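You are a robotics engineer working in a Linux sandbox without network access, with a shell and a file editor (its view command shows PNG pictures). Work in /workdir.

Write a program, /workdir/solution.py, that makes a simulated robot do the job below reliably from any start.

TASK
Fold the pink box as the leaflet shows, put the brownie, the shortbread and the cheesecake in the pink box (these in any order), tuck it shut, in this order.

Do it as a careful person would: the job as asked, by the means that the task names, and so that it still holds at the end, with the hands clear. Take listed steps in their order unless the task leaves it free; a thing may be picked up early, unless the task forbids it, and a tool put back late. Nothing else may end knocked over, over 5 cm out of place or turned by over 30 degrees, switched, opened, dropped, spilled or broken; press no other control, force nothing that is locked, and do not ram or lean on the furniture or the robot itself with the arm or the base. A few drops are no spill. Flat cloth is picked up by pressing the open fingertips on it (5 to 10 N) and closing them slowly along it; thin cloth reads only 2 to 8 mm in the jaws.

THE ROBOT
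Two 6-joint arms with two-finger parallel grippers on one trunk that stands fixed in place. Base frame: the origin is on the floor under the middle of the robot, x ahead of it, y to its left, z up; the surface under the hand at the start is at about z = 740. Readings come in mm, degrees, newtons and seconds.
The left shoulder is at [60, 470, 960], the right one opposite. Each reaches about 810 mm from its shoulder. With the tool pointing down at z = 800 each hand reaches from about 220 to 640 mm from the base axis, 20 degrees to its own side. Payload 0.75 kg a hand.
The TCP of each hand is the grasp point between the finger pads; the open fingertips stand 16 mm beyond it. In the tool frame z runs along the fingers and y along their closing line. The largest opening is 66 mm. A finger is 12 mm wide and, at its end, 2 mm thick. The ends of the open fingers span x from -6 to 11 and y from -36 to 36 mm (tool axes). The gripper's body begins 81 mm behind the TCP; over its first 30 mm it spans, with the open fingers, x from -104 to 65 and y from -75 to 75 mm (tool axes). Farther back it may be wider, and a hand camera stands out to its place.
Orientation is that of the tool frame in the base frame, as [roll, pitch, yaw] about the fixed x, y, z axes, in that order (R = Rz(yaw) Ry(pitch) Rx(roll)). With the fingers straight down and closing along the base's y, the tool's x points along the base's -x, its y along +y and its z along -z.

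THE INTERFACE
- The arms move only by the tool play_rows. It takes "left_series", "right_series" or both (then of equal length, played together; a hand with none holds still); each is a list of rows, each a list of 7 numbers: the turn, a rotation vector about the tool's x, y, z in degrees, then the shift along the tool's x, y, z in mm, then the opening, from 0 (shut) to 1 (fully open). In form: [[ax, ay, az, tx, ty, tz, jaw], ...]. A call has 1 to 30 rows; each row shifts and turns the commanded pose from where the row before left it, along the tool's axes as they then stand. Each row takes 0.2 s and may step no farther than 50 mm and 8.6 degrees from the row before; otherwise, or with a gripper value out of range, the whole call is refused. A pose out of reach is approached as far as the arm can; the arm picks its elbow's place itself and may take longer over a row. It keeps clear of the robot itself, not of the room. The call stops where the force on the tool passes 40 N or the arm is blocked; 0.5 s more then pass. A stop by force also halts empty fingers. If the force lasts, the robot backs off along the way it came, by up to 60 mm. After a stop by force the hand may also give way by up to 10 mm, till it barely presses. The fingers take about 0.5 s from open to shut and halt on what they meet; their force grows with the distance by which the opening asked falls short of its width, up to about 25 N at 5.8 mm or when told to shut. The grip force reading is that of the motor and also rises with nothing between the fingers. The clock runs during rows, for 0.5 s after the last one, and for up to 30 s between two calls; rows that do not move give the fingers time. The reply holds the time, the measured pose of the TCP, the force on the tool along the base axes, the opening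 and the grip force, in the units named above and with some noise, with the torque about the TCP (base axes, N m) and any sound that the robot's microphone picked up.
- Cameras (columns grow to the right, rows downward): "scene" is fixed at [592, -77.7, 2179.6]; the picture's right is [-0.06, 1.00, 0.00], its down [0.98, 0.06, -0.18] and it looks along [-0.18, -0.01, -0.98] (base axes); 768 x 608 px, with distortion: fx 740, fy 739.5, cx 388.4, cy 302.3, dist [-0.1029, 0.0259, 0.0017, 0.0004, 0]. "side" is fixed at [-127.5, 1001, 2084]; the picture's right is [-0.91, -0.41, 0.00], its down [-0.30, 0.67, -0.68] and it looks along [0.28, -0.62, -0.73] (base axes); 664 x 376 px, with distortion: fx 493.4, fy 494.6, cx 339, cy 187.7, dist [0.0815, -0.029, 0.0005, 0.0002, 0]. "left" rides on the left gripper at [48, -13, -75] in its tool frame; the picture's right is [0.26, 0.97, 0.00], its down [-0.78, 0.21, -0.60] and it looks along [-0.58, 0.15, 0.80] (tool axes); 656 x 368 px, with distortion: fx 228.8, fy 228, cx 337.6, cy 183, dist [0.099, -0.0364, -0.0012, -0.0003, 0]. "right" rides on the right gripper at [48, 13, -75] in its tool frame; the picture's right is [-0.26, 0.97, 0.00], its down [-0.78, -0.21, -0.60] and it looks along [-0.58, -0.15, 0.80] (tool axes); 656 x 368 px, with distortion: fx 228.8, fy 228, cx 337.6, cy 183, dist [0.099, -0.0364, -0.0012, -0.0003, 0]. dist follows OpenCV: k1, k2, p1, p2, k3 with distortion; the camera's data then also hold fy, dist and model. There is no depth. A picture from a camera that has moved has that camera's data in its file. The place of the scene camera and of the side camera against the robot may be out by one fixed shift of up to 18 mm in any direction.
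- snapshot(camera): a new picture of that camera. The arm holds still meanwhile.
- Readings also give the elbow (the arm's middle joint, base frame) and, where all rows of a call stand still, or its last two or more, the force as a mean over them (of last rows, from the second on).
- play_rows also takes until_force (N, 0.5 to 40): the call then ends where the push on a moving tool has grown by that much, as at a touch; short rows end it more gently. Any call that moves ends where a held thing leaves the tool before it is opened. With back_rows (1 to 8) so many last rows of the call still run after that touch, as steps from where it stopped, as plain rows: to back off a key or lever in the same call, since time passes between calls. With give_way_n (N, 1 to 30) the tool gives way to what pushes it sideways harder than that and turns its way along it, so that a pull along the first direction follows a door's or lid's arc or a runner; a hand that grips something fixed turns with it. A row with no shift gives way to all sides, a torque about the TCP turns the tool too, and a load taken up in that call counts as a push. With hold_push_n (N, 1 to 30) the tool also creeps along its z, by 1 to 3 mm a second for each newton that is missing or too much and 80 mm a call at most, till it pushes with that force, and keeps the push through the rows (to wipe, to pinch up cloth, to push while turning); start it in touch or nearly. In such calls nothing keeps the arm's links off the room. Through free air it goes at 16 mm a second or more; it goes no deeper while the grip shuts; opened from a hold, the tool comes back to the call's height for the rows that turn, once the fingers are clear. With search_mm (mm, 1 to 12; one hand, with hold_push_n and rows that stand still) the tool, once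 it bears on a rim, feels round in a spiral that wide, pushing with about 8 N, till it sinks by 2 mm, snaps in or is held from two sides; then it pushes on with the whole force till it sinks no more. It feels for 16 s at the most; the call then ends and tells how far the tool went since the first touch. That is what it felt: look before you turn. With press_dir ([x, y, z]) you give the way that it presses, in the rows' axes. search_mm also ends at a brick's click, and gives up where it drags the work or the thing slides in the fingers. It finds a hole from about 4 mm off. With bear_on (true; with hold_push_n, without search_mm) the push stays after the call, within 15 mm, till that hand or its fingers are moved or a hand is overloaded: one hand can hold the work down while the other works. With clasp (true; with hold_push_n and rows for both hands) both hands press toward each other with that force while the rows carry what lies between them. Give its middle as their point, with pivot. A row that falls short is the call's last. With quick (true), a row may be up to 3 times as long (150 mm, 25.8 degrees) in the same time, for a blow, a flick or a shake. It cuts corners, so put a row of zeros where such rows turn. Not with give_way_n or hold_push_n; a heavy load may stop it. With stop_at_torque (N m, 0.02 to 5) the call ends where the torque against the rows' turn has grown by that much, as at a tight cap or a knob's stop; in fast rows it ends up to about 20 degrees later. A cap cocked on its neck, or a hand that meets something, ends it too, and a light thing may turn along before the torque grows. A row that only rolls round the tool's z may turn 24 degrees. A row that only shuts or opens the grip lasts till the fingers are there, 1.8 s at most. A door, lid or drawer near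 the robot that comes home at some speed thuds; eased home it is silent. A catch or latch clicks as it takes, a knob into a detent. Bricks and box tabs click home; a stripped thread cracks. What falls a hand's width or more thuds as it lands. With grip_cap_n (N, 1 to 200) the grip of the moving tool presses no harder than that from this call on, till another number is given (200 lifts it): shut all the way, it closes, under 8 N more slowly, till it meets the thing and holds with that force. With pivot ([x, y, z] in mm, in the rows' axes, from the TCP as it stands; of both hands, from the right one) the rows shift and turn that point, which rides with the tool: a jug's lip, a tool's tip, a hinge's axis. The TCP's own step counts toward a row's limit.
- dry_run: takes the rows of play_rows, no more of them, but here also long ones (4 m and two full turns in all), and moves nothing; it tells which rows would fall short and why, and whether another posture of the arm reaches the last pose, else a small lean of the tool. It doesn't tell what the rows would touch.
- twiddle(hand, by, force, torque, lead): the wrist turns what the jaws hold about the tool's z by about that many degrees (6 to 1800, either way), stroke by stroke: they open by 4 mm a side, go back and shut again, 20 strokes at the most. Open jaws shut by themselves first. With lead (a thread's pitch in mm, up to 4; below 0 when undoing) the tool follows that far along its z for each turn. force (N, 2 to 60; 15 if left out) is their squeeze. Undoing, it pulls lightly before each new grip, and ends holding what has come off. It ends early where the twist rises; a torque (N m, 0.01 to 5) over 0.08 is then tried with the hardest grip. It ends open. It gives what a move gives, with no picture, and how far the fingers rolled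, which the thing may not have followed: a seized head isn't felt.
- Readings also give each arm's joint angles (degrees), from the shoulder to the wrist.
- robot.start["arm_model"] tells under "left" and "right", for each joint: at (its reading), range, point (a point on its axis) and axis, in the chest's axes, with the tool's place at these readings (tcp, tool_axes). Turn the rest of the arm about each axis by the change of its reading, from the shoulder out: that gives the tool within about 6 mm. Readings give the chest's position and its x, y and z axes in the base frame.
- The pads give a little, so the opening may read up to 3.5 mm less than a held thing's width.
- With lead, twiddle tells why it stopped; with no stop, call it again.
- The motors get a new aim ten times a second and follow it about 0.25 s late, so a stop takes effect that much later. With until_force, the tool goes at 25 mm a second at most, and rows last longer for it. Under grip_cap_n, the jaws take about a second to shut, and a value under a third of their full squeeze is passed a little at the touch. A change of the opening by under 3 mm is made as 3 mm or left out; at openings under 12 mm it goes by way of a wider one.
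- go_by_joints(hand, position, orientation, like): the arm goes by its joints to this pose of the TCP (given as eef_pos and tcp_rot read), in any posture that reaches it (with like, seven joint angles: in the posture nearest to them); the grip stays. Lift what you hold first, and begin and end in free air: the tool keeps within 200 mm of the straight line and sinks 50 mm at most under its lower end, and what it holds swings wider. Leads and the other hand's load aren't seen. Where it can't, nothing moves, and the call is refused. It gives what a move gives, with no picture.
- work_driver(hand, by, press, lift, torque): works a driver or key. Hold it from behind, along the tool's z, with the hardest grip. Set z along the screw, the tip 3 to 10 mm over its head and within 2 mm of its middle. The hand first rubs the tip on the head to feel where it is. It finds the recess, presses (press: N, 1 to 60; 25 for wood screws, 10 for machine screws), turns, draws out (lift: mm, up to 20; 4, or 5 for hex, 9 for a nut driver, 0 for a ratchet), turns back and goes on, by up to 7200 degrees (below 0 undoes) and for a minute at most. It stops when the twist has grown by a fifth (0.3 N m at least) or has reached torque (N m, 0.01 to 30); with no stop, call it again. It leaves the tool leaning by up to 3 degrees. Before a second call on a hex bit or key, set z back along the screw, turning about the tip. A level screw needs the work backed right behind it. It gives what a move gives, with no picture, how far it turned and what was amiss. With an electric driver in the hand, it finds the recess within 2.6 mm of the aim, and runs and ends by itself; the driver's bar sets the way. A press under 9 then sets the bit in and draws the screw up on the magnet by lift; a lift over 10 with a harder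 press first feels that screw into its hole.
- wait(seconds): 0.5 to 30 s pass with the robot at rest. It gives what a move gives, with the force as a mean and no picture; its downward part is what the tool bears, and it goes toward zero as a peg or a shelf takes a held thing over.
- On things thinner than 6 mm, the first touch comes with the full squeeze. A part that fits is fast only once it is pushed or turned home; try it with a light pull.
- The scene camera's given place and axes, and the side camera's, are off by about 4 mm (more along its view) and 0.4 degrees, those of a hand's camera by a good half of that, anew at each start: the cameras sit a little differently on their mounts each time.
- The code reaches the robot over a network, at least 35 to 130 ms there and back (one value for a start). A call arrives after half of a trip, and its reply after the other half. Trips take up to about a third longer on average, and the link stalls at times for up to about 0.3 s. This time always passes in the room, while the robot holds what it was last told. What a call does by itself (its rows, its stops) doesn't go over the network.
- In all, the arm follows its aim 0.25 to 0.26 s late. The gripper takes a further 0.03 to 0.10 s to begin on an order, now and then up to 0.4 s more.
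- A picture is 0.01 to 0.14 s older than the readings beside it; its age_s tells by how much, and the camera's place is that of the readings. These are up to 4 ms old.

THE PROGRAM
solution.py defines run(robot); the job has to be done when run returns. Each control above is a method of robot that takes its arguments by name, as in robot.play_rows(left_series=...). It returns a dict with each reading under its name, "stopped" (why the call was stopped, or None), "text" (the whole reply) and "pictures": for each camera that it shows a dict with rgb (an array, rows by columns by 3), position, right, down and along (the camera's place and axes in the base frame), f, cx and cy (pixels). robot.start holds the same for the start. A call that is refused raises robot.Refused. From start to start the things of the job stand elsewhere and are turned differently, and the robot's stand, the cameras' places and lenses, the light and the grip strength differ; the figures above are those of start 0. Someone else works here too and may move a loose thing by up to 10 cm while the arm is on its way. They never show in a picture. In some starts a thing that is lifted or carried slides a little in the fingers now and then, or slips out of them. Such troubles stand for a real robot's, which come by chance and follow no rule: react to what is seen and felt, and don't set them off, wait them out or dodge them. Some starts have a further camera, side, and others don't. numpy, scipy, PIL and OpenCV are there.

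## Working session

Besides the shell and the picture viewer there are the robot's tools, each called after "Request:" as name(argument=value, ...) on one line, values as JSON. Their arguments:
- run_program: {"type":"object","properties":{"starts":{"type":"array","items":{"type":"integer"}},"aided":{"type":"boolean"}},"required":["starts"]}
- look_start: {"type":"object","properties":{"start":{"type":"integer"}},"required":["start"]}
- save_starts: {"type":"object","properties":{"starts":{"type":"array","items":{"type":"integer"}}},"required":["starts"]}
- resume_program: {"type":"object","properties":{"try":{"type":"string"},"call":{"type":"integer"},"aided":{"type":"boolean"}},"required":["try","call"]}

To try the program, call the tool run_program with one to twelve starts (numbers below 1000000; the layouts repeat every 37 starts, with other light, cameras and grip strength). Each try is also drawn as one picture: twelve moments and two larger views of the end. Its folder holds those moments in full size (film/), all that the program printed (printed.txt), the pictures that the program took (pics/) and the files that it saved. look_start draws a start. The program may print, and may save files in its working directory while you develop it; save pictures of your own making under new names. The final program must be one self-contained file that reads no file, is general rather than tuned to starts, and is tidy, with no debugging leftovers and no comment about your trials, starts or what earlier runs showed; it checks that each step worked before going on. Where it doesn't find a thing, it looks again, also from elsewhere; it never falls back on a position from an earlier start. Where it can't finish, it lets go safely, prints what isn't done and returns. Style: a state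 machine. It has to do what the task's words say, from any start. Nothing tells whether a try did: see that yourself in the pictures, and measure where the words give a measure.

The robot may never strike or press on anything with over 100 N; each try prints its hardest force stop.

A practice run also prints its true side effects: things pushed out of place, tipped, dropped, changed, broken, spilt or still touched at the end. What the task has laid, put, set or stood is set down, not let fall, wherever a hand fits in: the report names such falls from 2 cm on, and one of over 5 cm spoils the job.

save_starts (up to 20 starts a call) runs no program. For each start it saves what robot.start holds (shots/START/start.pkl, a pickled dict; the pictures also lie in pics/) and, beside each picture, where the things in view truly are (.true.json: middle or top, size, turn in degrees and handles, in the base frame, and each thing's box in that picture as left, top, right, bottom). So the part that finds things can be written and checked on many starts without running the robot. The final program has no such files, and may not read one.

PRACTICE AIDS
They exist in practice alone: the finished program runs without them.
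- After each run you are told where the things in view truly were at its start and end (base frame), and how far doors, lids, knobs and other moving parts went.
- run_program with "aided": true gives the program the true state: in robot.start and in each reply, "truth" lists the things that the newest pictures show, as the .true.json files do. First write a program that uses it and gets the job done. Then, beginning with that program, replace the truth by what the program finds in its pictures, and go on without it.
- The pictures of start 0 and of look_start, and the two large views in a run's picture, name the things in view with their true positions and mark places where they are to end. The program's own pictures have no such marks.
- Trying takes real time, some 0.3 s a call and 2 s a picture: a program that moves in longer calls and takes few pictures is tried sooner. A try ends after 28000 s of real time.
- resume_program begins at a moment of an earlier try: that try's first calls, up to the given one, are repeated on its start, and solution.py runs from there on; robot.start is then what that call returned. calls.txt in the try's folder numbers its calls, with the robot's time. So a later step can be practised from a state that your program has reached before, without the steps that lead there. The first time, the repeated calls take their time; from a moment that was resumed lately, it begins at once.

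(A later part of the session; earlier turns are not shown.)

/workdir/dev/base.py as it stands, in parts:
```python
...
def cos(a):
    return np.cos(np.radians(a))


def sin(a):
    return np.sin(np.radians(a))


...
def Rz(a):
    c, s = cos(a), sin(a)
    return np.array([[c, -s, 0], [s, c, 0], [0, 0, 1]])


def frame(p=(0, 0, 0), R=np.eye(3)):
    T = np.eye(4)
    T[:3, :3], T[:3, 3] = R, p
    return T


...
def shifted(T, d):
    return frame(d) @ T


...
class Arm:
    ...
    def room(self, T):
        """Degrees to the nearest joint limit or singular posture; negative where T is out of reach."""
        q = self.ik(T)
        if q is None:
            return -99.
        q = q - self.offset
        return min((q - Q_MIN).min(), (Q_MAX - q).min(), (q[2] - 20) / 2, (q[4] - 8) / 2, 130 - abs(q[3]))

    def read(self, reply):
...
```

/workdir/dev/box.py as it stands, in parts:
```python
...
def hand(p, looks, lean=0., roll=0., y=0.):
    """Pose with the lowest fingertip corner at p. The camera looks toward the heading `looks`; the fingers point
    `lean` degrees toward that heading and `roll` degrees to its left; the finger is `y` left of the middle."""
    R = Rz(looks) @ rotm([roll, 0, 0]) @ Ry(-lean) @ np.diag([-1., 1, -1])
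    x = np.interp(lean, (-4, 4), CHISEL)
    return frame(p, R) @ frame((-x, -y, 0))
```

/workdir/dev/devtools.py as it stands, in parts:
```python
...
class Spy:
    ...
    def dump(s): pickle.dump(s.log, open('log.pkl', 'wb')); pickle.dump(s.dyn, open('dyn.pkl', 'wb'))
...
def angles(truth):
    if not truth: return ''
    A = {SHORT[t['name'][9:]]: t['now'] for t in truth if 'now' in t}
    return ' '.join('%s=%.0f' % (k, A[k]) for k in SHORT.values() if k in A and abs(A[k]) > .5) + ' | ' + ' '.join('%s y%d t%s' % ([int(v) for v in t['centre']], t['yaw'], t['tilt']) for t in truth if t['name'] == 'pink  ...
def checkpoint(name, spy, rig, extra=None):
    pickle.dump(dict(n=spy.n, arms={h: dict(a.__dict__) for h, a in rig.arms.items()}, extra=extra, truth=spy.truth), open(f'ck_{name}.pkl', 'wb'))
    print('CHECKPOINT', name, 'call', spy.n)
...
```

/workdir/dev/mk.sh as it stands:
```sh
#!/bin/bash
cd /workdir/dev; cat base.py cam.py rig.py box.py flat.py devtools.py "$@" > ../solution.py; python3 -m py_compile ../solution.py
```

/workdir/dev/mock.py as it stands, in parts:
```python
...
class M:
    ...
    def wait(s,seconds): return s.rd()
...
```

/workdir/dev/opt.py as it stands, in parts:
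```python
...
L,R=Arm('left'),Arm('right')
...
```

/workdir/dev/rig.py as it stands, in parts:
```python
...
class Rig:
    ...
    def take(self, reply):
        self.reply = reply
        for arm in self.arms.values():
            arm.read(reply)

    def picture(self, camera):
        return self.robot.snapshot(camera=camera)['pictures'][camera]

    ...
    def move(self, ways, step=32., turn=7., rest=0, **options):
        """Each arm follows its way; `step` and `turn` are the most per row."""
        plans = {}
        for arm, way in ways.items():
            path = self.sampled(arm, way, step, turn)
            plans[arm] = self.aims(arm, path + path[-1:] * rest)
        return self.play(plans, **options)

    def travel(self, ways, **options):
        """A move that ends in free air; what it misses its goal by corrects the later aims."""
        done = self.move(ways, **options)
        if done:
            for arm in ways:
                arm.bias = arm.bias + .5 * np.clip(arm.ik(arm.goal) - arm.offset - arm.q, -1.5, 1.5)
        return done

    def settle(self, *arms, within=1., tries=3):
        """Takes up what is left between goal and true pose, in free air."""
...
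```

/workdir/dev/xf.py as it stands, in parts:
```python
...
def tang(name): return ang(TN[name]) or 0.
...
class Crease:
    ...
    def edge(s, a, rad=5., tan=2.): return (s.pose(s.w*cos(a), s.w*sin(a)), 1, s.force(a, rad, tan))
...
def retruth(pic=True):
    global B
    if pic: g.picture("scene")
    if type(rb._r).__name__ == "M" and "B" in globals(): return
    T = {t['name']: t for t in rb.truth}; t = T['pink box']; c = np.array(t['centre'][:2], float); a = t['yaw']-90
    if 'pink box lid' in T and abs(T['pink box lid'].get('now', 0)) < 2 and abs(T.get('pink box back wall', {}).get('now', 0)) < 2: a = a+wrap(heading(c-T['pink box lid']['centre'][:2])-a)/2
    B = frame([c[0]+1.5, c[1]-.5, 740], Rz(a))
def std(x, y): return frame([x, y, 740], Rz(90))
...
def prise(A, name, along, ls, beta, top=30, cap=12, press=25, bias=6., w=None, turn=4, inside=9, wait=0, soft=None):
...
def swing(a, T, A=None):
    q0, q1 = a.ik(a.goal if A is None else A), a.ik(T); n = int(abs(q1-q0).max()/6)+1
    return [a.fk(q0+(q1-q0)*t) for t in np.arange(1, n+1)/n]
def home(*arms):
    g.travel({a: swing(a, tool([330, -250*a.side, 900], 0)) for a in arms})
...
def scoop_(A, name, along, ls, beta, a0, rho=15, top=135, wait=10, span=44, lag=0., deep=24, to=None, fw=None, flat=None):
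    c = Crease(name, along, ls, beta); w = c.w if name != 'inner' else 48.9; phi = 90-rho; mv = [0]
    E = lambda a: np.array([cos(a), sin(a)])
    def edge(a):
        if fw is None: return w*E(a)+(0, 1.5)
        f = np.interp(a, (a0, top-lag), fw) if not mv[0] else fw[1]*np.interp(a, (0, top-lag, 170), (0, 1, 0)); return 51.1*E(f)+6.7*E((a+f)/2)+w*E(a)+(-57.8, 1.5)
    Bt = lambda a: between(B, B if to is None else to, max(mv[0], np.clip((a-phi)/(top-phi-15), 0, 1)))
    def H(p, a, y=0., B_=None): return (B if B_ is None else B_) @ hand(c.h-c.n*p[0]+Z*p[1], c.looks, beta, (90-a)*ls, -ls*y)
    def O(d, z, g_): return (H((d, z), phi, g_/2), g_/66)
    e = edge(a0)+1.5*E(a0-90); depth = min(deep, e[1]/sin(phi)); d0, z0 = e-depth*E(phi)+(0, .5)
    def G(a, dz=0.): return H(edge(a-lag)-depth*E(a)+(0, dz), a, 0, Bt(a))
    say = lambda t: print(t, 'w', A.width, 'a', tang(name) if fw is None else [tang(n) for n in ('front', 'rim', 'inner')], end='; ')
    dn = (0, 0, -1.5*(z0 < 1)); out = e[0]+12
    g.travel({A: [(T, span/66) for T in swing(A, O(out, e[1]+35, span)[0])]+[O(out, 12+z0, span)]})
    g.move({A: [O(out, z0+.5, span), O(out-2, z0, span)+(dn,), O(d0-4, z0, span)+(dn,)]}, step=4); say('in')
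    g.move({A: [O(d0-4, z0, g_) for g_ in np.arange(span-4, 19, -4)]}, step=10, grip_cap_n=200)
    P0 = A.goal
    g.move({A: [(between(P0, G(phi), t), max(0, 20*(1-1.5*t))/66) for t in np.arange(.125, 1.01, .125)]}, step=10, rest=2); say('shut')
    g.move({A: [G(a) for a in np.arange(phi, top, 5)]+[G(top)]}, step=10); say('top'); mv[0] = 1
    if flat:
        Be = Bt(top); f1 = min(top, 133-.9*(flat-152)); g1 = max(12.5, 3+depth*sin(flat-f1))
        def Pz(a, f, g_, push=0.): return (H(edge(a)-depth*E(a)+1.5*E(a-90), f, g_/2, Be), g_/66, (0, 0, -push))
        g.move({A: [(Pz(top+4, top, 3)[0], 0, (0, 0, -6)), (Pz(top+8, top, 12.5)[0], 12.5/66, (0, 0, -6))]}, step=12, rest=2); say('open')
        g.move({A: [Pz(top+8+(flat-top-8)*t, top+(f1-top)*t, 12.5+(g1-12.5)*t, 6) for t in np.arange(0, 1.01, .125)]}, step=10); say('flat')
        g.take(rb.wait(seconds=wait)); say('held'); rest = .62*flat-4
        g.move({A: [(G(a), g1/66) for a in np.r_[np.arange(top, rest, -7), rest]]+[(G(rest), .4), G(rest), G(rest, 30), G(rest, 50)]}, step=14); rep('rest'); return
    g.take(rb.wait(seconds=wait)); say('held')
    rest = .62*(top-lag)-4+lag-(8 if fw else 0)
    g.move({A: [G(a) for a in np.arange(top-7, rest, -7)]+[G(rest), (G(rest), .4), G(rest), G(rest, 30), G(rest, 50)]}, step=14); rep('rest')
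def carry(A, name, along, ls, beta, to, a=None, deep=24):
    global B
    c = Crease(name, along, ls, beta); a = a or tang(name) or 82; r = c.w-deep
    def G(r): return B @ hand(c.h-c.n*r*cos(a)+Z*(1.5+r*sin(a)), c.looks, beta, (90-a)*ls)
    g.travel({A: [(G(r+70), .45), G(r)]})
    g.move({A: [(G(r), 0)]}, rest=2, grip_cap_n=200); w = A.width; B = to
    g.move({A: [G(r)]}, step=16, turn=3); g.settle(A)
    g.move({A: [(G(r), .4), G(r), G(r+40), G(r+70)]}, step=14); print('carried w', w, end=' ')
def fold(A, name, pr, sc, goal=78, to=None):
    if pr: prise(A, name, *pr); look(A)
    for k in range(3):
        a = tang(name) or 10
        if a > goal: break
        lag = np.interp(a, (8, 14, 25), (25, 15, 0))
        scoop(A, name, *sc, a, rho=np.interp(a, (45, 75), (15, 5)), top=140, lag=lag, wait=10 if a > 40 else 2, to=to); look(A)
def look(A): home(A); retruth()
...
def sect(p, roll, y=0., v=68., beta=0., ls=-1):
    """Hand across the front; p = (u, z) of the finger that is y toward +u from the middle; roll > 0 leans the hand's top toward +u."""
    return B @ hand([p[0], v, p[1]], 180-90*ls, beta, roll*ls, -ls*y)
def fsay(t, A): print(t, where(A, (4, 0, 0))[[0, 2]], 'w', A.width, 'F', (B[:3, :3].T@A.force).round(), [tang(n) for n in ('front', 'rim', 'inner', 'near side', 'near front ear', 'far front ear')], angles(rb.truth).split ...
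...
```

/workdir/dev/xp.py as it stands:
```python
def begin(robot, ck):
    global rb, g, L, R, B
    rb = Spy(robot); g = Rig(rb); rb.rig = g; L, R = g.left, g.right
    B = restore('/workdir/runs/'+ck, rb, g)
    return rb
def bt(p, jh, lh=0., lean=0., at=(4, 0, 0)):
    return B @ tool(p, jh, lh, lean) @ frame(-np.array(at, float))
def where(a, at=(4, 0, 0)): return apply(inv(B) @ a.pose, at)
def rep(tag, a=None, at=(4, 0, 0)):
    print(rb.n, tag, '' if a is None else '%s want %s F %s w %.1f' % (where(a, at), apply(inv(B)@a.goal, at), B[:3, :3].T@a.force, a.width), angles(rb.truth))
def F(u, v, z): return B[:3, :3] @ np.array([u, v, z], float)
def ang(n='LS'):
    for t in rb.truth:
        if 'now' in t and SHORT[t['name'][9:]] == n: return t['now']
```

```bash
cd /workdir; cat > dev/f10.py <<'E'
def run(robot):
    global B
    begin(robot, '054_start23/ck_a.pkl')
    A = L; H = R
    P = lambda z, u=105: B@hand([u, -45, z], 270, 0, 54)
    home(L)
    g.move({H: [P(58), (P(51), 0, (0, 0, -34))]}, step=3, rest=8); fsay('press', H)
    for k in range(5): g.take(rb.wait(seconds=6)); fsay('held', H)
    print(g.reply['text'], list(g.reply))
    g.move({H: [(P(54), 0), P(62), P(75)]}, step=4, rest=8); fsay('off', H)
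    checkpoint('a', rb, g, B); rb.dump()
E
sed -i 's/    home(L)$/    g.move({L: [shifted(L.goal, [0, 0, 60])]}); home(L)/' dev/f10.py
dev/mk.sh xp.py xf.py f10.py; python3 dev/mock.py
```

```text
mock ok
```

Request:
resume_program(try="054_start23", call=269, aided=true)

```text
start 23: the program ran to its end; ended at 757 s after 9 calls; force stops 0; side effects: none; picture: runs/055_start23/film.png
truly, at the start (base frame, mm): pink box middle [396.0, -62.0, 741.0], turned 178.0 degrees; brownie middle [436.0, 206.0, 751.0], turned -148.0 degrees; pink box inside top [396.0, -64.0, 743.0], turned 178.0 degrees; shortbread middle [308.0, 267.0, 749.0], turned -5.0 degrees; cheesecake middle [529.0, 270.0, 751.0], turned 179.0 degrees; pink box right side middle [279.0, -57.0, 741.0], turned to 0.0 degrees (shut 90.0, open 0.0); pink box front wall middle [401.0, 60.0, 741.0], turned to -0.0 degrees (shut 90.0, open 0.0); pink box back wall middle [391.0, -184.0, 741.0], turned to -0.0 degrees (shut 90.0, open 0.0); pink box right front ear middle [284.0, 65.0, 741.0], turned to -0.0 degrees (shut 90.0, open 0.0); pink box right back ear middle [274.0, -179.0, 741.0], turned to 0.0 degrees (shut 90.0, open 0.0); pink box wall top middle [402.0, 89.0, 741.0], turned to -0.0 degrees (shut 90.0, open 0.0); pink box left side middle [513.0, -67.0, 741.0], turned to 0.0 degrees (shut 90.0, open 0.0); pink box inner wall middle [404.0, 117.0, 741.0], turned to 0.0 degrees (shut 90.0, open 0.0); pink box left front ear middle [518.0, 55.0, 741.0], turned to -0.0 degrees (shut 90.0, open 0.0); pink box left back ear middle [508.0, -189.0, 741.0], turned to 0.0 degrees (shut 90.0, open 0.0); pink box lid middle [386.0, -301.0, 741.0], turned to 0.0 degrees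 (shut 90.0, open 0.0)
truly, at the end (base frame, mm): pink box middle [384.0, -87.0, 742.0], turned -179.0 degrees; brownie middle [436.0, 206.0, 751.0], turned -148.0 degrees; pink box inside top [384.0, -88.0, 743.0], turned -179.0 degrees; shortbread middle [308.0, 267.0, 749.0], turned -5.0 degrees; cheesecake middle [529.0, 270.0, 751.0], turned 179.0 degrees; pink box wall top middle [382.0, 7.0, 793.0], turned to 80.5 degrees (shut 90.0, open 0.0); pink box inner wall middle [382.0, 3.0, 769.0], turned to 98.6 degrees (shut 90.0, open 0.0); pink box front wall middle [382.0, 10.0, 767.0], turned to 89.5 degrees (shut 90.0, open 0.0); pink box left side middle [476.0, -85.0, 767.0], turned to 88.7 degrees (shut 90.0, open 0.0); pink box right front ear middle [320.0, 6.0, 768.0], turned to 89.6 degrees (shut 90.0, open 0.0); pink box right side middle [292.0, -88.0, 767.0], turned to 88.7 degrees (shut 90.0, open 0.0); pink box left back ear middle [453.0, -191.0, 768.0], turned to 64.3 degrees (shut 90.0, open 0.0); pink box right back ear middle [322.0, -186.0, 768.0], turned to 79.4 degrees (shut 90.0, open 0.0); pink box back wall middle [387.0, -209.0, 742.0], turned to -0.1 degrees (shut 90.0, open 0.0); box leaflet middle [741.0, 1.0, 873.0], turned -110.0 degrees; pink box lid middle [389.0, -326.0, 741.0], turned to 0.1 degrees (shut 90.0, open 0.0)
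truly, parts that move: pink box right side turns from 90 (shut) to 0 (open) degrees: 0 at the start, 0 to 88.8 on the way, 88.7 at the end; pink box front wall turns from 90 (shut) to 0 (open) degrees: -0 at the start, -0 to 90 on the way, 89.5 at the end; pink box back wall turns from 90 (shut) to 0 (open) degrees: -0 at the start, -1.7 to -0 on the way, -0.1 at the end; pink box right front ear turns from 90 (shut) to 0 (open) degrees: -0 at the start, -0 to 89.6 on the way, 89.6 at the end; pink box right back ear turns from 90 (shut) to 0 (open) degrees: 0 at the start, 0 to 79.4 on the way, 79.4 at the end; pink box wall top turns from 90 (shut) to 0 (open) degrees: -0 at the start, -0 to 80.5 on the way, 80.5 at the end; pink box left side turns from 90 (shut) to 0 (open) degrees: 0 at the start, 0 to 88.8 on the way, 88.7 at the end; pink box inner wall turns from 90 (shut) to 0 (open) degrees: 0 at the start, 0 to 108.5 on the way, 98.6 at the end
   !! 272 ['heard: click, click']
press [105.   53.7] w 0.0 F [-3.  2. 26.] [89.5, 80.4, 98.6, 88.7, 89.6, 0.0]  [384, -87, 744] y-179 t1;
held [105.3  53.7] w 0.0 F [-2.  3. 28.] [89.5, 80.5, 98.6, 88.7, 89.6, 0.0]  [384, -87, 744] y-179 t1;
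held [105.5  53.7] w 0.0 F [-2.  2. 26.] [89.5, 80.5, 98.6, 88.7, 89.6, 0.0]  [384, -87, 743] y-179 t1;
held [105.7  53.8] w 0.0 F [-2.  2. 26.] [89.5, 80.5, 98.6, 88.7, 89.6, 0.0]  [384, -87, 743] y-179 t1;
held [105.8  53.8] w 0.0 F [-2.  1. 27.] [89.5, 80.5, 98.6, 88.7, 89.6, 0.0]  [384, -87, 743] y-179 t1;
held [105.9  53.9] w 0.0 F [-1.  1. 26.] [89.5, 80.5, 98.6, 88.7, 89.6, 0.0]  [384, -86, 743] y-179 t1;
time_s: 751.5
left_eef_pos: [319.4, 253.5, 919.5]
left_tcp_rot: [-179.6, -2.0, -178.7]
left_force: [0.9, -0.9, -0.2]
left_mean force: [0.96, -1.18, -0.68]
left_ft_torque: [-0.01, -0.05, 0.04]
left_grip_width: 65.8
left_gripper_force: 0.0
left_joint angles: [38.9, 3.1, 0.0, 114.2, 1.8, 64.0, 39.4]
left_elbow: [119.0, 422.8, 1256.2]
right_eef_pos: [434.8, 2.0, 801.7]
right_tcp_rot: [125.9, -0.4, -179.8]
right_force: [-1.2, -1.5, 26.3]
right_mean force: [-1.55, -1.44, 26.69]
right_ft_torque: [0.08, 0.25, 0.08]
right_grip_width: 0.0
right_gripper_force: 24.5
right_joint angles: [39.5, 47.9, 0.0, 83.5, 80.6, 39.7, -23.4]
right_elbow: [263.1, -303.1, 1117.1]
chest position: [-0.4, -0.1, 960.0]
chest axes: [[1.0, 0.0, 0.0004], [0.0, 1.0, 0.0], [-0.0004, 0.0, 1.0]] ['stopped', 'text', 'time_s', 'left_eef_pos', 'left_tcp_rot', 'left_force', 'left_mean force', 'left_ft_torque', 'left_grip_width', 'left_gripper_force', 'left_joint angles', 'left_elbow', 'right_eef_pos', 'right_tcp_rot', 'right_force', 'right_mean force', 'right_ft_torque', 'right_grip_width', 'right_gripper_force', 'right_joint angles', 'right_elbow', 'chest position', 'chest axes', 'truth', 'pictures']
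off [103.5  71.6] w 0.0 F [ 4. -4. -3.] [89.5, 80.5, 98.6, 88.7, 89.6, 0.0]  [384, -87, 742] y-179 t0;
CHECKPOINT a call 278
```

```bash
cd /workdir; cat > dev/f11.py <<'E'
def run(robot):
    global B
    begin(robot, '055_start23/ck_a.pkl')
    g.move({R: [shifted(R.goal, [0, 0, 50])]}); look(R)
    carry(R, 'near side', -40, -1, 0, std(385, -40)); look(R)
    fold(R, 'far wing', (-245, 1, 0), (-245, 1, 0)); rep('fw')
    checkpoint('w', rb, g, B)
    fold(R, 'flap', (0, 1, 0), (0, 1, 0)); rep('fl')
    checkpoint('f', rb, g, B)
    carry(R, 'near side', -40, -1, 0, std(445, 0)); look(R)
    fold(R, 'near wing', (-225, -1, 0), (-225, -1, 0)); rep('nw')
    checkpoint('a', rb, g, B); rb.dump()
E
dev/mk.sh xp.py xf.py f11.py; python3 dev/mock.py 2>&1 | tail -3; cat > /tmp/t.py <<'E'
exec(open('/workdir/dev/opt.py').read())
np.set_printoptions(precision=0,suppress=True,linewidth=200)
for bx,by in ((385,-40),(400,0)):
  B=frame([bx,by,740],Rz(90))
  for ls in (1,-1):
    for beta in (-10,0,10,20):
      print(bx,by,ls,beta,[round(R.room(B@hand([u,0,z],-90*ls,beta,ro*ls))) for u,z,ro in ((-350,3,6),(-340,3,-30),(-360,3,15),(-320,15,-50))])
E
python3 /tmp/t.py
```

```text
mock ok

385 -40 1 -10 [18, 28, 19, 23]
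385 -40 1 0 [12, 24, 13, 26]
385 -40 1 10 [5, 20, 6, 29]
385 -40 1 20 [-3, 17, 2, 29]
385 -40 -1 -10 [-4, 20, 6, 29]
385 -40 -1 0 [-5, 23, 12, 27]
385 -40 -1 10 [-5, 28, 11, 24]
385 -40 -1 20 [-4, 30, 7, 20]
400 0 1 -10 [20, 29, 19, 18]
400 0 1 0 [13, 26, 13, 22]
400 0 1 10 [6, 22, 6, 24]
400 0 1 20 [-2, 19, 1, 27]
400 0 -1 -10 [5, 22, 6, 25]
400 0 -1 0 [2, 26, 10, 22]
400 0 -1 10 [1, 30, 5, 19]
400 0 -1 20 [0, 25, 3, 15]
```

Request:
resume_program(try="055_start23", call=278, aided=true)

```text
start 23: the program crashed; ended at 1006 s after 95 calls; force stops 3, the hardest at 42 N; side effects: treat box right dust is still touched; picture: runs/056_start23/film.png
truly, at the start (base frame, mm): pink box middle [396.0, -62.0, 741.0], turned 178.0 degrees; brownie middle [436.0, 206.0, 751.0], turned -148.0 degrees; pink box inside top [396.0, -64.0, 743.0], turned 178.0 degrees; shortbread middle [308.0, 267.0, 749.0], turned -5.0 degrees; cheesecake middle [529.0, 270.0, 751.0], turned 179.0 degrees; pink box right side middle [279.0, -57.0, 741.0], turned to 0.0 degrees (shut 90.0, open 0.0); pink box front wall middle [401.0, 60.0, 741.0], turned to -0.0 degrees (shut 90.0, open 0.0); pink box back wall middle [391.0, -184.0, 741.0], turned to -0.0 degrees (shut 90.0, open 0.0); pink box right front ear middle [284.0, 65.0, 741.0], turned to -0.0 degrees (shut 90.0, open 0.0); pink box right back ear middle [274.0, -179.0, 741.0], turned to 0.0 degrees (shut 90.0, open 0.0); pink box wall top middle [402.0, 89.0, 741.0], turned to -0.0 degrees (shut 90.0, open 0.0); pink box left side middle [513.0, -67.0, 741.0], turned to 0.0 degrees (shut 90.0, open 0.0); pink box inner wall middle [404.0, 117.0, 741.0], turned to 0.0 degrees (shut 90.0, open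 0.0); pink box left front ear middle [518.0, 55.0, 741.0], turned to -0.0 degrees (shut 90.0, open 0.0); pink box left back ear middle [508.0, -189.0, 741.0], turned to 0.0 degrees (shut 90.0, open 0.0); pink box lid middle [386.0, -301.0, 741.0], turned to 0.0 degrees (shut 90.0, open 0.0)
truly, at the end (base frame, mm): pink box middle [479.0, 21.0, 744.0], turned -175.0 degrees; brownie middle [436.0, 206.0, 751.0], turned -148.0 degrees; pink box inside top [479.0, 19.0, 746.0], turned -175.0 degrees; shortbread middle [308.0, 267.0, 749.0], turned -5.0 degrees; cheesecake middle [529.0, 270.0, 751.0], turned 179.0 degrees; pink box right lid wing middle [398.0, -230.0, 760.0], turned to 40.3 degrees (shut 90.0, open 0.0); pink box lid middle [499.0, -218.0, 744.0], turned to -0.1 degrees (shut 90.0, open 0.0); pink box right back ear middle [424.0, -83.0, 772.0], turned to 79.1 degrees (shut 90.0, open 0.0); pink box back wall middle [490.0, -101.0, 744.0], turned to 0.0 degrees (shut 90.0, open 0.0); pink box lid flap middle [508.0, -311.0, 765.0], turned to 82.5 degrees (shut 90.0, open 0.0); pink box left lid wing middle [591.0, -213.0, 761.0], turned to 79.1 degrees (shut 90.0, open 0.0); pink box left back ear middle [555.0, -79.0, 768.0], turned to 64.3 degrees (shut 90.0, open 0.0); pink box right side middle [388.0, 13.0, 772.0], turned to 88.7 degrees (shut 90.0, open 0.0); pink box right front ear middle [410.0, 109.0, 772.0], turned to 89.6 degrees (shut 90.0, open 0.0); pink box wall top middle [473.0, 114.0, 796.0], turned to 80.2 degrees (shut 90.0, open 0.0); pink box front wall middle [472.0, 117.0, 770.0], turned to 89.5 degrees (shut 90.0, open 0.0)
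truly, parts that move: pink box right side turns from 90 (shut) to 0 (open) degrees: 0 at the start, 0 to 88.7 on the way, 88.7 at the end; pink box front wall turns from 90 (shut) to 0 (open) degrees: -0 at the start, -0 to 89.6 on the way, 89.5 at the end; pink box back wall turns from 90 (shut) to 0 (open) degrees: -0 at the start, -1.7 to 0.7 on the way, 0 at the end; pink box right front ear turns from 90 (shut) to 0 (open) degrees: -0 at the start, -0 to 89.6 on the way, 89.6 at the end; pink box right back ear turns from 90 (shut) to 0 (open) degrees: 0 at the start, 0 to 79.4 on the way, 79.1 at the end; pink box wall top turns from 90 (shut) to 0 (open) degrees: -0 at the start, -0 to 80.5 on the way, 80.2 at the end; pink box left side turns from 90 (shut) to 0 (open) degrees: 0 at the start, 0 to 88.7 on the way, 88.7 at the end; pink box inner wall turns from 90 (shut) to 0 (open) degrees: 0 at the start, 0 to 103.5 on the way, 98.8 at the end
ped in row 9 (right hand): the force on the tool passed its limit at 40 N (the readings are from after the stop); the commanded pose is now the measured one []
in w 45.0 a 11.2; shut w 6.2 a 32.4;    !! 364 ['stopped in row 6 (right hand): the held thing left the tool; the commanded pose is now the measured one']
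top w 0.0 a 13.6; held w 0.0 a 13.6; 367 rest  FW=90 WT=80 RS=89 lb=64 rb=79 rf=90 FL=82 LW=79 RW=14 | [474, 16, 742] y-176 t0
   !! 371 ['stopped in row 9 (right hand): the force on the tool passed its limit at 42 N (the readings are from after the stop); the commanded pose is now the measured one']
   STOP stopped in row 9 (right hand): the force on the tool passed its limit at 42 N (the readings are from after the stop); the commanded pose is now the measured one []
in w 44.0 a 13.6;    !! 372 ['stopped in row 4 (right hand): the force on the tool passed its limit at 40 N (the readings are from after the stop); the commanded pose is now the measured one']
   STOP stopped in row 4 (right hand): the force on the tool passed its limit at 40 N (the readings are from after the stop); the commanded pose is now the measured one []
shut w 7.0 a 40.3; Traceback (most recent call last):
  File "<frozen runpy>", line 203, in _run_module_as_main
  File "<frozen runpy>", line 88, in _run_code
  File "solution.py", line 724, in run
    fold(R, 'near wing', (-225, -1, 0), (-225, -1, 0)); rep('nw')
    ~~~~^^^^^^^^^^^^^^^^^^^^^^^^^^^^^^^^^^^^^^^^^^^^^^
  File "solution.py", line 654, in fold
    scoop(A, name, *sc, a, rho=np.interp(a, (45, 75), (15, 5)), top=140, lag=lag, wait=10 if a > 40 else 2, to=to); look(A)
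    ~~~~~^^^^^^^^^^^^^^^^^^^^^^^^^^^^^^^^^^^^^^^^^^^^^^^^^^^^^^^^^^^^^^^^^^^^^^^^^^^^^^^^^^^^^^^^^^^^^^^^^^^^^^^^^
  File "solution.py", line 609, in scoop
    scoop_(*a, **k)
    ~~~~~~^^^^^^^^^
  File "solution.py", line 629, in scoop_
    g.move({A: [G(a) for a in np.arange(phi, top, 5)]+[G(top)]}, step=10); say('top'); mv[0] = 1
    ~~~~~~^^^^^^^^^^^^^^^^^^^^^^^^^^^^^^^^^^^^^^^^^^^^^^^^^^^^^^^^^^^^^^^
  File "solution.py", line 297, in move
    plans[arm] = self.aims(arm, path + path[-1:] * rest)
                 ~~~~~~~~~^^^^^^^^^^^^^^^^^^^^^^^^^^^^^^
  File "solution.py", line 242, in aims
    raise Trouble('the %s arm cannot reach %s' % (arm.name, np.round(T[:3, 3])))
<run_path>.Trouble: the right arm cannot reach [ 421. -210.  770.]
```

```bash
cd /workdir; cut -c1-330 runs/056_start23/printed.txt | head -32
```

```text
carried w 1.8 22: w 49.0 (80.5, 30.0) F [ -0. -10.  25.]; 30: w 38.6 (80.5, 13.5) F [-2. -2. 26.]; far wing prise w 50.4 38.6 0.0 ang 13.5 F [-1.6 -1.9 25.6]
296 prised  FW=90 WT=80 LS=89 lb=64 rb=79 rf=90 LW=14 | [378, -35, 742] y179 t0
in w 44.2 a 13.5; shut w 7.8 a 42.0; top w 6.2 a 115.8; held w 6.2 a 116.7; 305 rest  FW=90 WT=80 LS=89 lb=64 rb=79 rf=90 LW=66 RW=1 | [383, -41, 741] y179 t0
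in w 43.8 a 66.0; shut w 2.9 a 78.2; top w 3.5 a 133.0; held w 3.5 a 133.5; 314 rest  FW=90 WT=80 LS=89 lb=64 rb=79 rf=90 LW=79 RW=1 | [381, -47, 741] y180 t0
316 fw  FW=90 WT=80 RS=89 lb=64 rb=79 rf=90 LW=79 RW=1 | [381, -47, 741] y180 t0
CHECKPOINT w call 316
22: w 44.6 (80.4, 28.0) F [-9.  8. 22.]; 30: w 43.5 (80.4, 36.3) F [-10.   5.  20.]; flap prise w 45.8 43.5 8.3 ang 36.3 F [-9.5  5.5 20.2]
322 prised  FW=90 WT=80 IW=99 lb=64 rb=79 rf=90 FL=13 LW=79 RW=1 | [382, -34, 742] y-180 t0
in w 44.2 a 13.3; shut w 3.8 a 61.8; top w 1.8 a 135.6; held w 1.8 a 135.8; 331 rest  FW=90 WT=80 IW=99 lb=64 rb=79 rf=90 FL=76 LW=79 RW=1 | [379, -47, 742] y-179 t0
in w 43.8 a 75.5; shut w 1.8 a 84.2; top w 1.8 a 138.9; held w 1.8 a 139.0; 340 rest  FW=90 WT=80 IW=99 lb=64 rb=79 rf=90 FL=83 LW=79 RW=1 | [372, -48, 742] y-178 t0
342 fl  FW=90 WT=80 RS=89 lb=64 rb=79 rf=90 FL=83 LW=79 RW=1 | [372, -48, 742] y-178 t0
CHECKPOINT f call 342
carried w 1.9 22: w 41.4 (80.3, 26.1) F [-1.  8. 18.]; 30: w 40.5 (80.3, 33.3) F [-1.  8. 15.]; near wing prise w 42.6 40.5 8.9 ang 33.3 F [-1.3  7.6 15.2]
357 prised  FW=90 WT=80 RS=89 lb=64 rb=79 rf=90 FL=83 LW=79 RW=11 | [456, 12, 742] y-178 t0
   !! 361 ['stopped in row 9 (right hand): the force on the tool passed its limit at 40 N (the readings are from after the stop); the commanded pose is now the measured one']
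   STOP stopped in row 9 (right hand): the force on the tool passed its limit at 40 N (the readings are from after the stop); the commanded pose is now the measured one []
in w 45.0 a 11.2; shut w 6.2 a 32.4;    !! 364 ['stopped in row 6 (right hand): the held thing left the tool; the commanded pose is now the measured one']
top w 0.0 a 13.6; held w 0.0 a 13.6; 367 rest  FW=90 WT=80 RS=89 lb=64 rb=79 rf=90 FL=82 LW=79 RW=14 | [474, 16, 742] y-176 t0
   !! 371 ['stopped in row 9 (right hand): the force on the tool passed its limit at 42 N (the readings are from after the stop); the commanded pose is now the measured one']
   STOP stopped in row 9 (right hand): the force on the tool passed its limit at 42 N (the readings are from after the stop); the commanded pose is now the measured one []
in w 44.0 a 13.6;    !! 372 ['stopped in row 4 (right hand): the force on the tool passed its limit at 40 N (the readings are from after the stop); the commanded pose is now the measured one']
   STOP stopped in row 4 (right hand): the force on the tool passed its limit at 40 N (the readings are from after the stop); the commanded pose is now the measured one []
shut w 7.0 a 40.3; Traceback (most recent call last):
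  File "<frozen runpy>", line 203, in _run_module_as_main
  File "<frozen runpy>", line 88, in _run_code
  File "solution.py", line 724, in run
    fold(R, 'near wing', (-225, -1, 0), (-225, -1, 0)); rep('nw')
    ~~~~^^^^^^^^^^^^^^^^^^^^^^^^^^^^^^^^^^^^^^^^^^^^^^
  File "solution.py", line 654, in fold
    scoop(A, name, *sc, a, rho=np.interp(a, (45, 75), (15, 5)), top=140, lag=lag, wait=10 if a > 40 else 2, to=to); look(A)
```

```bash
cd /workdir; ls runs/056_start23/film runs/056_start23/pics | tail -32 | tr '\n' ' '; python3 - <<'E'
import pickle,numpy as np
print(open('/workdir/runs/056_start23/calls.txt').read().split('\n')[355:374])
E
```

```text
04_825s.png 05_859s.png 06_877s.png 07_900s.png 08_928s.png 09_966s.png 10_993s.png 11_1006s.png  runs/056_start23/pics: 345_scene.json 345_scene.png 354_scene.json 354_scene.png 362_scene.json 362_scene.png 371_scene.json 371_scene.png 380_scene.json 380_scene.png 388_scene.json 388_scene.png 397_scene.json 397_scene.png 406_scene.json 406_scene.png 415_scene.json 415_scene.png 423_scene.json 423_scene.png 433_scene.json 433_scene.png ['356 959.1 s play_rows', '357 961.5 s play_rows', '358 965.5 s play_rows', '359 965.5 s snapshot', '360 971.1 s play_rows', '361 974.1 s play_rows', '362 976.1 s play_rows', '363 978.7 s play_rows', '364 980.8 s play_rows', '365 983.0 s play_rows', '366 985.6 s wait', '367 989.4 s play_rows', '368 993.2 s play_rows', '369 993.3 s snapshot', '370 999.3 s play_rows', '371 1001.7 s play_rows', '372 1003.0 s play_rows', '373 1005.6 s play_rows', '']
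```

View /workdir/runs/056_start23/film.png

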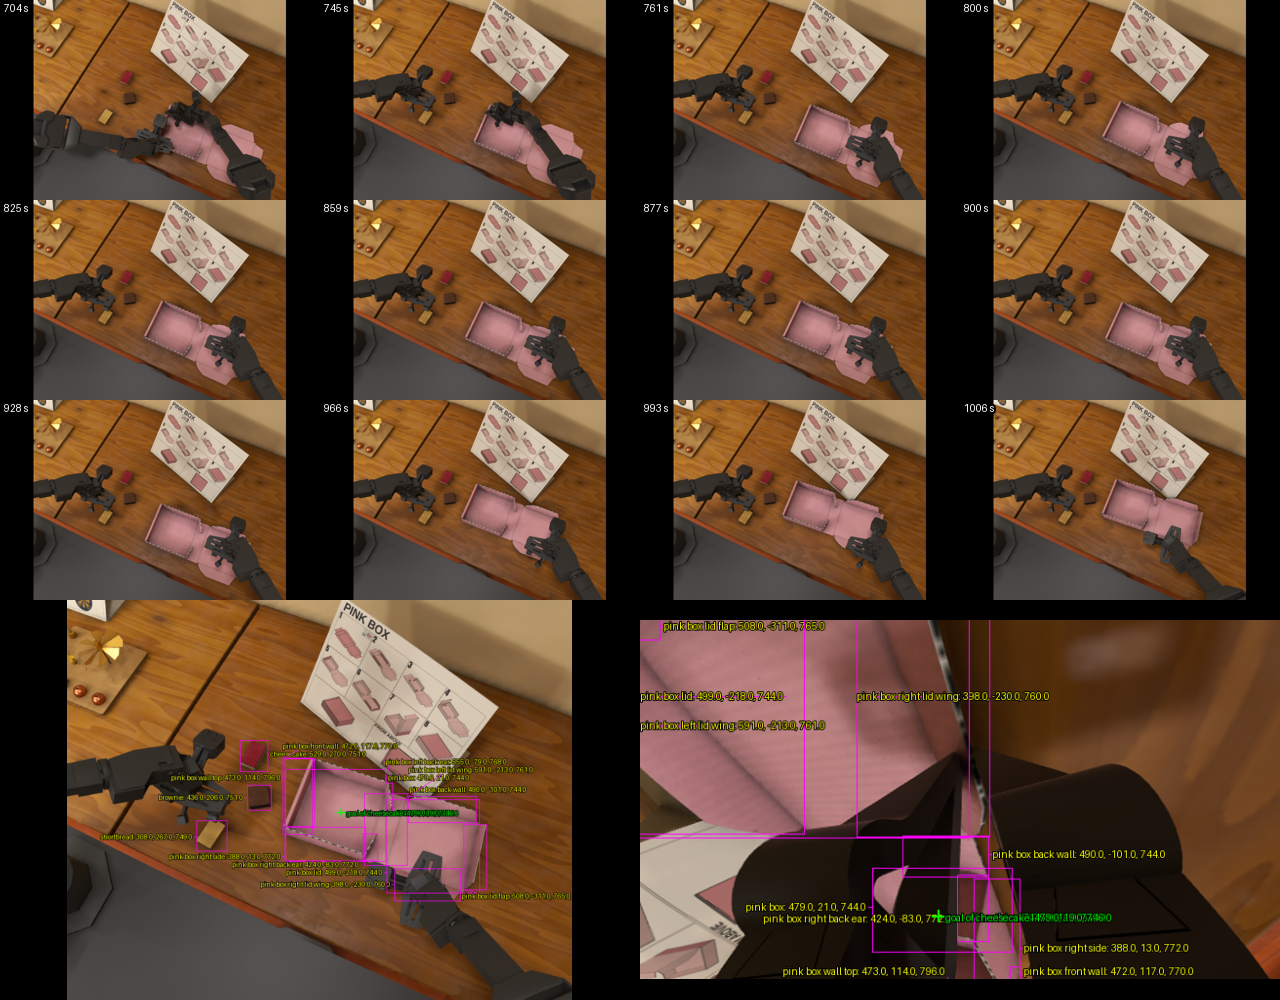

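```bash
cd /workdir; cat dev/dy.py; cat > dev/f11.py <<'E'
def run(robot):
    global B
    begin(robot, '056_start23/ck_f.pkl')
    try:
        retruth()
        carry(R, 'near side', -40, -1, 0, std(445, 0)); look(R)
        checkpoint('c', rb, g, B)
        prise(R, 'near wing', -225, -1, 0); look(R)
        c = Crease('near wing', -225, -1, 0)
        for z in (40, 12, 6, 3, 1):
            g.travel({R: [B@hand(c.h-c.n*55+Z*z, c.looks, 0, -15, 22)]}); g.settle(R); rep('z', R, (4, 22, 0)); print(R.q, R.torque, R.bias)
        g.picture('right')
        for d in (50, 46, 42, 38):
            g.move({R: [B@hand(c.h-c.n*d+Z*1, c.looks, 0, -15, 22)]}); rep('d', R, (4, 22, 0))
        g.picture('right')
    finally: rb.dump()
E
dev/mk.sh xp.py xf.py f11.py; python3 dev/mock.py 2>&1 | tail -3
```

```text
import sys,pickle
for f in ('base','box','devtools'): exec(open(f'/workdir/dev/{f}.py').read())
d=pickle.load(open(f'/workdir/runs/{sys.argv[1]}/dyn.pkl','rb')); h=sys.argv[2]; lo,hi=int(sys.argv[3]),int(sys.argv[4])
A=Arm(h)
for e in d:
    if lo<=e['n']<=hi:
        a=e['arms'][h]; Rm=Rotation.from_euler('xyz',a['rot'],degrees=True).as_matrix(); T=frame(a['pos'],Rm)@frame((0,0,16))
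        q=A.ik(T); P=A.fk(q+a['offset'])
        print(e['n'],'t%.1f'%e['t'],'tip',P[:3,3],'err',(P-a['goal'])[:3,3],rotvec(P[:3,:3]@a['goal'][:3,:3].T),'aim',(a['aim']-T)[:3,3],'F',np.array(a['F']),'w',a['w'],angles(e['truth']))
mock ok
```

Request:
resume_program(try="056_start23", call=342, aided=true)

```text
start 23: the program ran to its end; ended at 989 s after 42 calls; force stops 2, the hardest at 45 N; side effects: none; picture: runs/057_start23/film.png
truly, at the start (base frame, mm): pink box middle [396.0, -62.0, 741.0], turned 178.0 degrees; brownie middle [436.0, 206.0, 751.0], turned -148.0 degrees; pink box inside top [396.0, -64.0, 743.0], turned 178.0 degrees; shortbread middle [308.0, 267.0, 749.0], turned -5.0 degrees; cheesecake middle [529.0, 270.0, 751.0], turned 179.0 degrees; pink box right side middle [279.0, -57.0, 741.0], turned to 0.0 degrees (shut 90.0, open 0.0); pink box front wall middle [401.0, 60.0, 741.0], turned to -0.0 degrees (shut 90.0, open 0.0); pink box back wall middle [391.0, -184.0, 741.0], turned to -0.0 degrees (shut 90.0, open 0.0); pink box right front ear middle [284.0, 65.0, 741.0], turned to -0.0 degrees (shut 90.0, open 0.0); pink box right back ear middle [274.0, -179.0, 741.0], turned to 0.0 degrees (shut 90.0, open 0.0); pink box wall top middle [402.0, 89.0, 741.0], turned to -0.0 degrees (shut 90.0, open 0.0); pink box left side middle [513.0, -67.0, 741.0], turned to 0.0 degrees (shut 90.0, open 0.0); pink box inner wall middle [404.0, 117.0, 741.0], turned to 0.0 degrees (shut 90.0, open 0.0); pink box left front ear middle [518.0, 55.0, 741.0], turned to -0.0 degrees (shut 90.0, open 0.0); pink box left back ear middle [508.0, -189.0, 741.0], turned to 0.0 degrees (shut 90.0, open 0.0); pink box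 lid middle [386.0, -301.0, 741.0], turned to 0.0 degrees (shut 90.0, open 0.0)
truly, at the end (base frame, mm): pink box middle [459.0, 11.0, 742.0], turned -179.0 degrees; brownie middle [436.0, 206.0, 751.0], turned -148.0 degrees; pink box inside top [459.0, 10.0, 743.0], turned -179.0 degrees; shortbread middle [308.0, 267.0, 749.0], turned -5.0 degrees; cheesecake middle [529.0, 270.0, 751.0], turned 179.0 degrees; pink box right lid wing middle [358.0, -234.0, 746.0], turned to 12.7 degrees (shut 90.0, open 0.0); pink box lid middle [465.0, -228.0, 741.0], turned to 0.0 degrees (shut 90.0, open 0.0); pink box right back ear middle [398.0, -89.0, 768.0], turned to 79.1 degrees (shut 90.0, open 0.0); pink box back wall middle [462.0, -111.0, 742.0], turned to -0.1 degrees (shut 90.0, open 0.0); pink box lid flap middle [467.0, -322.0, 762.0], turned to 82.6 degrees (shut 90.0, open 0.0); pink box left lid wing middle [556.0, -229.0, 761.0], turned to 79.2 degrees (shut 90.0, open 0.0); pink box right side middle [367.0, 9.0, 767.0], turned to 88.7 degrees (shut 90.0, open 0.0); pink box left back ear middle [528.0, -92.0, 768.0], turned to 64.3 degrees (shut 90.0, open 0.0); pink box wall top middle [457.0, 105.0, 793.0], turned to 80.3 degrees (shut 90.0, open 0.0); pink box front wall middle [457.0, 108.0, 767.0], turned to 89.5 degrees (shut 90.0, open 0.0); pink box inner wall middle [457.0, 101.0, 769.0], turned to 98.8 degrees (shut 90.0, open 0.0)
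truly, parts that move: pink box right side turns from 90 (shut) to 0 (open) degrees: 0 at the start, 0 to 88.7 on the way, 88.7 at the end; pink box front wall turns from 90 (shut) to 0 (open) degrees: -0 at the start, -0 to 89.5 on the way, 89.5 at the end; pink box back wall turns from 90 (shut) to 0 (open) degrees: -0 at the start, -0.1 to 0.7 on the way, -0.1 at the end; pink box right front ear turns from 90 (shut) to 0 (open) degrees: -0 at the start, -0 to -0 on the way, -0 at the end; pink box right back ear turns from 90 (shut) to 0 (open) degrees: 0 at the start, 0 to 79.4 on the way, 79.1 at the end; pink box wall top turns from 90 (shut) to 0 (open) degrees: -0 at the start, -0 to 80.5 on the way, 80.3 at the end; pink box left side turns from 90 (shut) to 0 (open) degrees: 0 at the start, 0 to 88.7 on the way, 88.7 at the end; pink box inner wall turns from 90 (shut) to 0 (open) degrees: 0 at the start, 0 to 98.8 on the way, 98.8 at the end
0 IW=99 RS=89 lb=64 rb=79 FL=83 LW=79 RW=13 | [459, 11, 742] y-179 t0
[ 48.4  18.6 122.1 -21.9  31.2 -24.7] [ 0.1 -0.1 -0. ] [-0.6 -0.1  0.   0.6  0.1 -1.9]
366 z [-225.9  142.6   11.5] want [-224.8  142.2   12. ] F [-1.4  0.6 -1.6] w 65.4 FW=90 WT=80 IW=99 RS=89 lb=64 rb=79 FL=83 LW=79 RW=13 | [459, 11, 742] y-179 t0
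[ 48.2  23.  122.7 -25.1  26.5 -20.8] [-0.1 -0.  -0.1] [-0.7  0.   0.6  0.4 -0.6 -1. ]
370 z [-226.8  142.4    5.8] want [-224.8  142.2    6. ] F [-2.3  1.1 -2.8] w 65.4 FW=90 WT=80 IW=99 RS=89 lb=64 rb=79 FL=83 LW=79 RW=13 | [459, 11, 742] y-179 t0
[ 48.2  24.  122.7 -26.1  26.  -19.7] [ 0.1 -0.  -0. ] [-0.7 -0.2  0.5  0.4 -0.2 -1.2]
374 z [-224.4  140.8    4.2] want [-224.8  142.2    3. ] F [ 0.2 -1.2  7.9] w 65.1 FW=90 WT=80 IW=99 RS=89 lb=64 rb=79 FL=83 LW=79 RW=13 | [459, 11, 742] y-179 t0
[ 48.1  24.3 122.7 -26.4  24.9 -19.6] [ 0.1  0.1 -0. ] [-0.6  0.1  0.5  0.8  0.  -1.5]
378 z [-224.5  140.8    4. ] want [-224.8  142.2    1. ] F [-4.9  2.9 24.6] w 64.6 FW=90 WT=80 IW=99 RS=89 lb=64 rb=79 FL=83 LW=79 RW=13 | [459, 11, 742] y-179 t0
[ 48.   24.3 122.6 -26.3  25.  -19.1] [-0.3  0.8  0.2] [-0.5  1.2  0.5  0.7 -0.4 -0.6]
380 d [-224.5  140.     4. ] want [-224.8  137.2    1. ] F [-7.9 12.2 31. ] w 65.8 FW=90 WT=80 IW=99 RS=89 lb=64 rb=79 FL=83 LW=79 RW=13 | [459, 11, 742] y-179 t0
381 d [-224.3  139.8    4. ] want [-224.8  133.2    1. ] F [-9.9 17.4 34.6] w 65.9 FW=90 WT=80 IW=99 RS=89 lb=64 rb=79 FL=83 LW=79 RW=13 | [459, 11, 742] y-179 t0
   !! 382 ['stopped in row 1 (right hand): the force on the tool passed its limit at 40 N (the readings are from after the stop); the commanded pose is now the measured one']
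   STOP stopped in row 1 (right hand): the force on the tool passed its limit at 40 N (the readings are from after the stop); the commanded pose is now the measured one []
382 d [-224.3  140.2    4. ] want [-224.3  140.2    4. ] F [-0.8  1.1  5.9] w 65.8 FW=90 WT=80 IW=99 RS=89 lb=64 rb=79 FL=83 LW=79 RW=13 | [459, 11, 742] y-179 t0
   !! 383 ['stopped in row 1 (right hand): the force on the tool passed its limit at 45 N (the readings are from after the stop); the commanded pose is now the measured one']
   STOP stopped in row 1 (right hand): the force on the tool passed its limit at 45 N (the readings are from after the stop); the commanded pose is now the measured one []
383 d [-223.9  140.1    4. ] want [-223.9  140.1    4. ] F [0.3 1.5 7.5] w 65.9 FW=90 WT=80 IW=99 RS=89 lb=64 rb=79 FL=83 LW=79 RW=13 | [459, 11, 742] y-179 t0
```

```bash
cd /workdir; python3 - <<'E'
s=open('/workdir/dev/xf.py').read()
s=s.replace("e = edge(a0)+1.5*E(a0-90); depth = min(deep, e[1]/sin(phi)); d0, z0 = e-depth*E(phi)+(0, .5)","e = edge(a0)+1.5*E(a0-90); depth = min(deep, (e[1]-min(2.5, e[1]/3))/sin(phi)); d0, z0 = e-depth*E(phi)+(0, .5)")
s+='''
def bsect(p, roll, y=0., v=0., beta=0., ls=1):
    """Hand across the lid; p = (u, z) of the finger that is y toward -u from the middle; roll > 0 leans the hand's top toward -u."""
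    return B @ hand([p[0], v, p[1]], -90*ls, beta, roll*ls, -ls*y)
def EB(a): return np.array([-cos(a), sin(a)])
def lidpt(b, l, r): return np.array([-96.6, 1.5])+51.1*EB(b)+r*EB(b+l)+1.5*EB(b+l-90)
def bsay(t, A): print(t, where(A, (4, 0, 0))[[0, 2]], 'w', A.width, 'F', (B[:3, :3].T@A.force).round(), [tang(n) for n in ('back', 'lid', 'flap', 'near wing', 'far wing', 'near back ear', 'far back ear')], angles(rb.truth).split('|')[1], end=';\\n')
def grip_front(A, v=0., beta=10):
    g.travel({A: [(T, .5) for T in swing(A, sect((93.3, 100), 0, v=v, beta=beta))]+[sect((93.3, 65), 0, v=v, beta=beta)]})
    g.move({A: [sect((93.3, 30), 0, v=v, beta=beta), (sect((93.3, 30), 0, v=v, beta=beta), 0)]}, step=10, rest=3, grip_cap_n=200)
def lift_lid(A, top=42, beta=-8):
    fl = tang('flap')
    def G(b, r=21): return bsect(lidpt(b, 0, 183.3)-1.5*EB(b-90)+r*EB(b+fl), 90-b-fl, beta=beta)
    g.travel({A: [(T, .45) for T in swing(A, G(0, 90))]+[G(0, 55)]})
    g.move({A: [G(0), (G(0), 0)]}, step=10, rest=2, grip_cap_n=200); bsay('grip', A)
    g.move({A: [G(b) for b in np.arange(0, top+1, 3)]}, step=14); bsay('lifted', A)
    g.take(rb.wait(seconds=6))
    g.move({A: [G(b) for b in np.arange(top, 14, -4)]+[(G(15), .5), G(15), G(15, 90)]}, step=14); bsay('rest', A)
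def push_lid(A, b0, l0=0., beta=-8, rho=45, top=92):
    phi = 90-rho
    def tip(b): return lidpt(b, l0, 183.3)-20*EB(max(phi, b+l0))
    S = lambda p: (bsect(p, rho, 33, beta=beta), 1.)
    p0 = tip(b0-3); p0[1] = max(p0[1], 4)
    g.travel({A: [(T, 1.) for T in swing(A, S(p0+(-40, 85))[0])]+[S(p0+(-35, 0))]})
    g.move({A: [S(p0)]}, step=10); bsay('under', A)
    for lo, hi in ((b0, 55), (55, top+1)):
        g.move({A: [S(tip(b)) for b in np.arange(lo, hi, 3)]}, step=14); bsay('up', A)
    return tip, S
'''
open('/workdir/dev/xf.py','w').write(s)
E
cat > dev/f11.py <<'E'
def run(robot):
    global B
    begin(robot, '057_start23/ck_c.pkl')
    try:
        retruth()
        fold(R, 'near wing', (-225, -1, 0), (-225, -1, 0)); rep('nw')
        carry(R, 'near side', -40, -1, 0, std(400, -30)); look(R)
        checkpoint('w', rb, g, B)
        grip_front(L)
        lift_lid(R)
        tip, S = push_lid(R, tang('back') or 12)
        g.take(rb.wait(seconds=10)); bsay('held', R)
        checkpoint('u', rb, g, B)
        g.move({R: [S(tip(b)) for b in np.arange(88, 20, -4)]+[S(tip(20)+(-35, 0))]}, step=14); bsay('rest', R)
        g.move({L: [(L.goal, .5), L.goal, shifted(L.goal, [0, 0, 60])]}, step=14); g.picture('scene'); bsay('free', R)
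        checkpoint('a', rb, g, B)
    finally: rb.dump()
E
dev/mk.sh xp.py xf.py f11.py; python3 dev/mock.py 2>&1 | tail -3; grep -n "CHECKPOINT" runs/057_start23/printed.txt
```

```text
mock ok

1:carried w 1.8 CHECKPOINT c call 352
```

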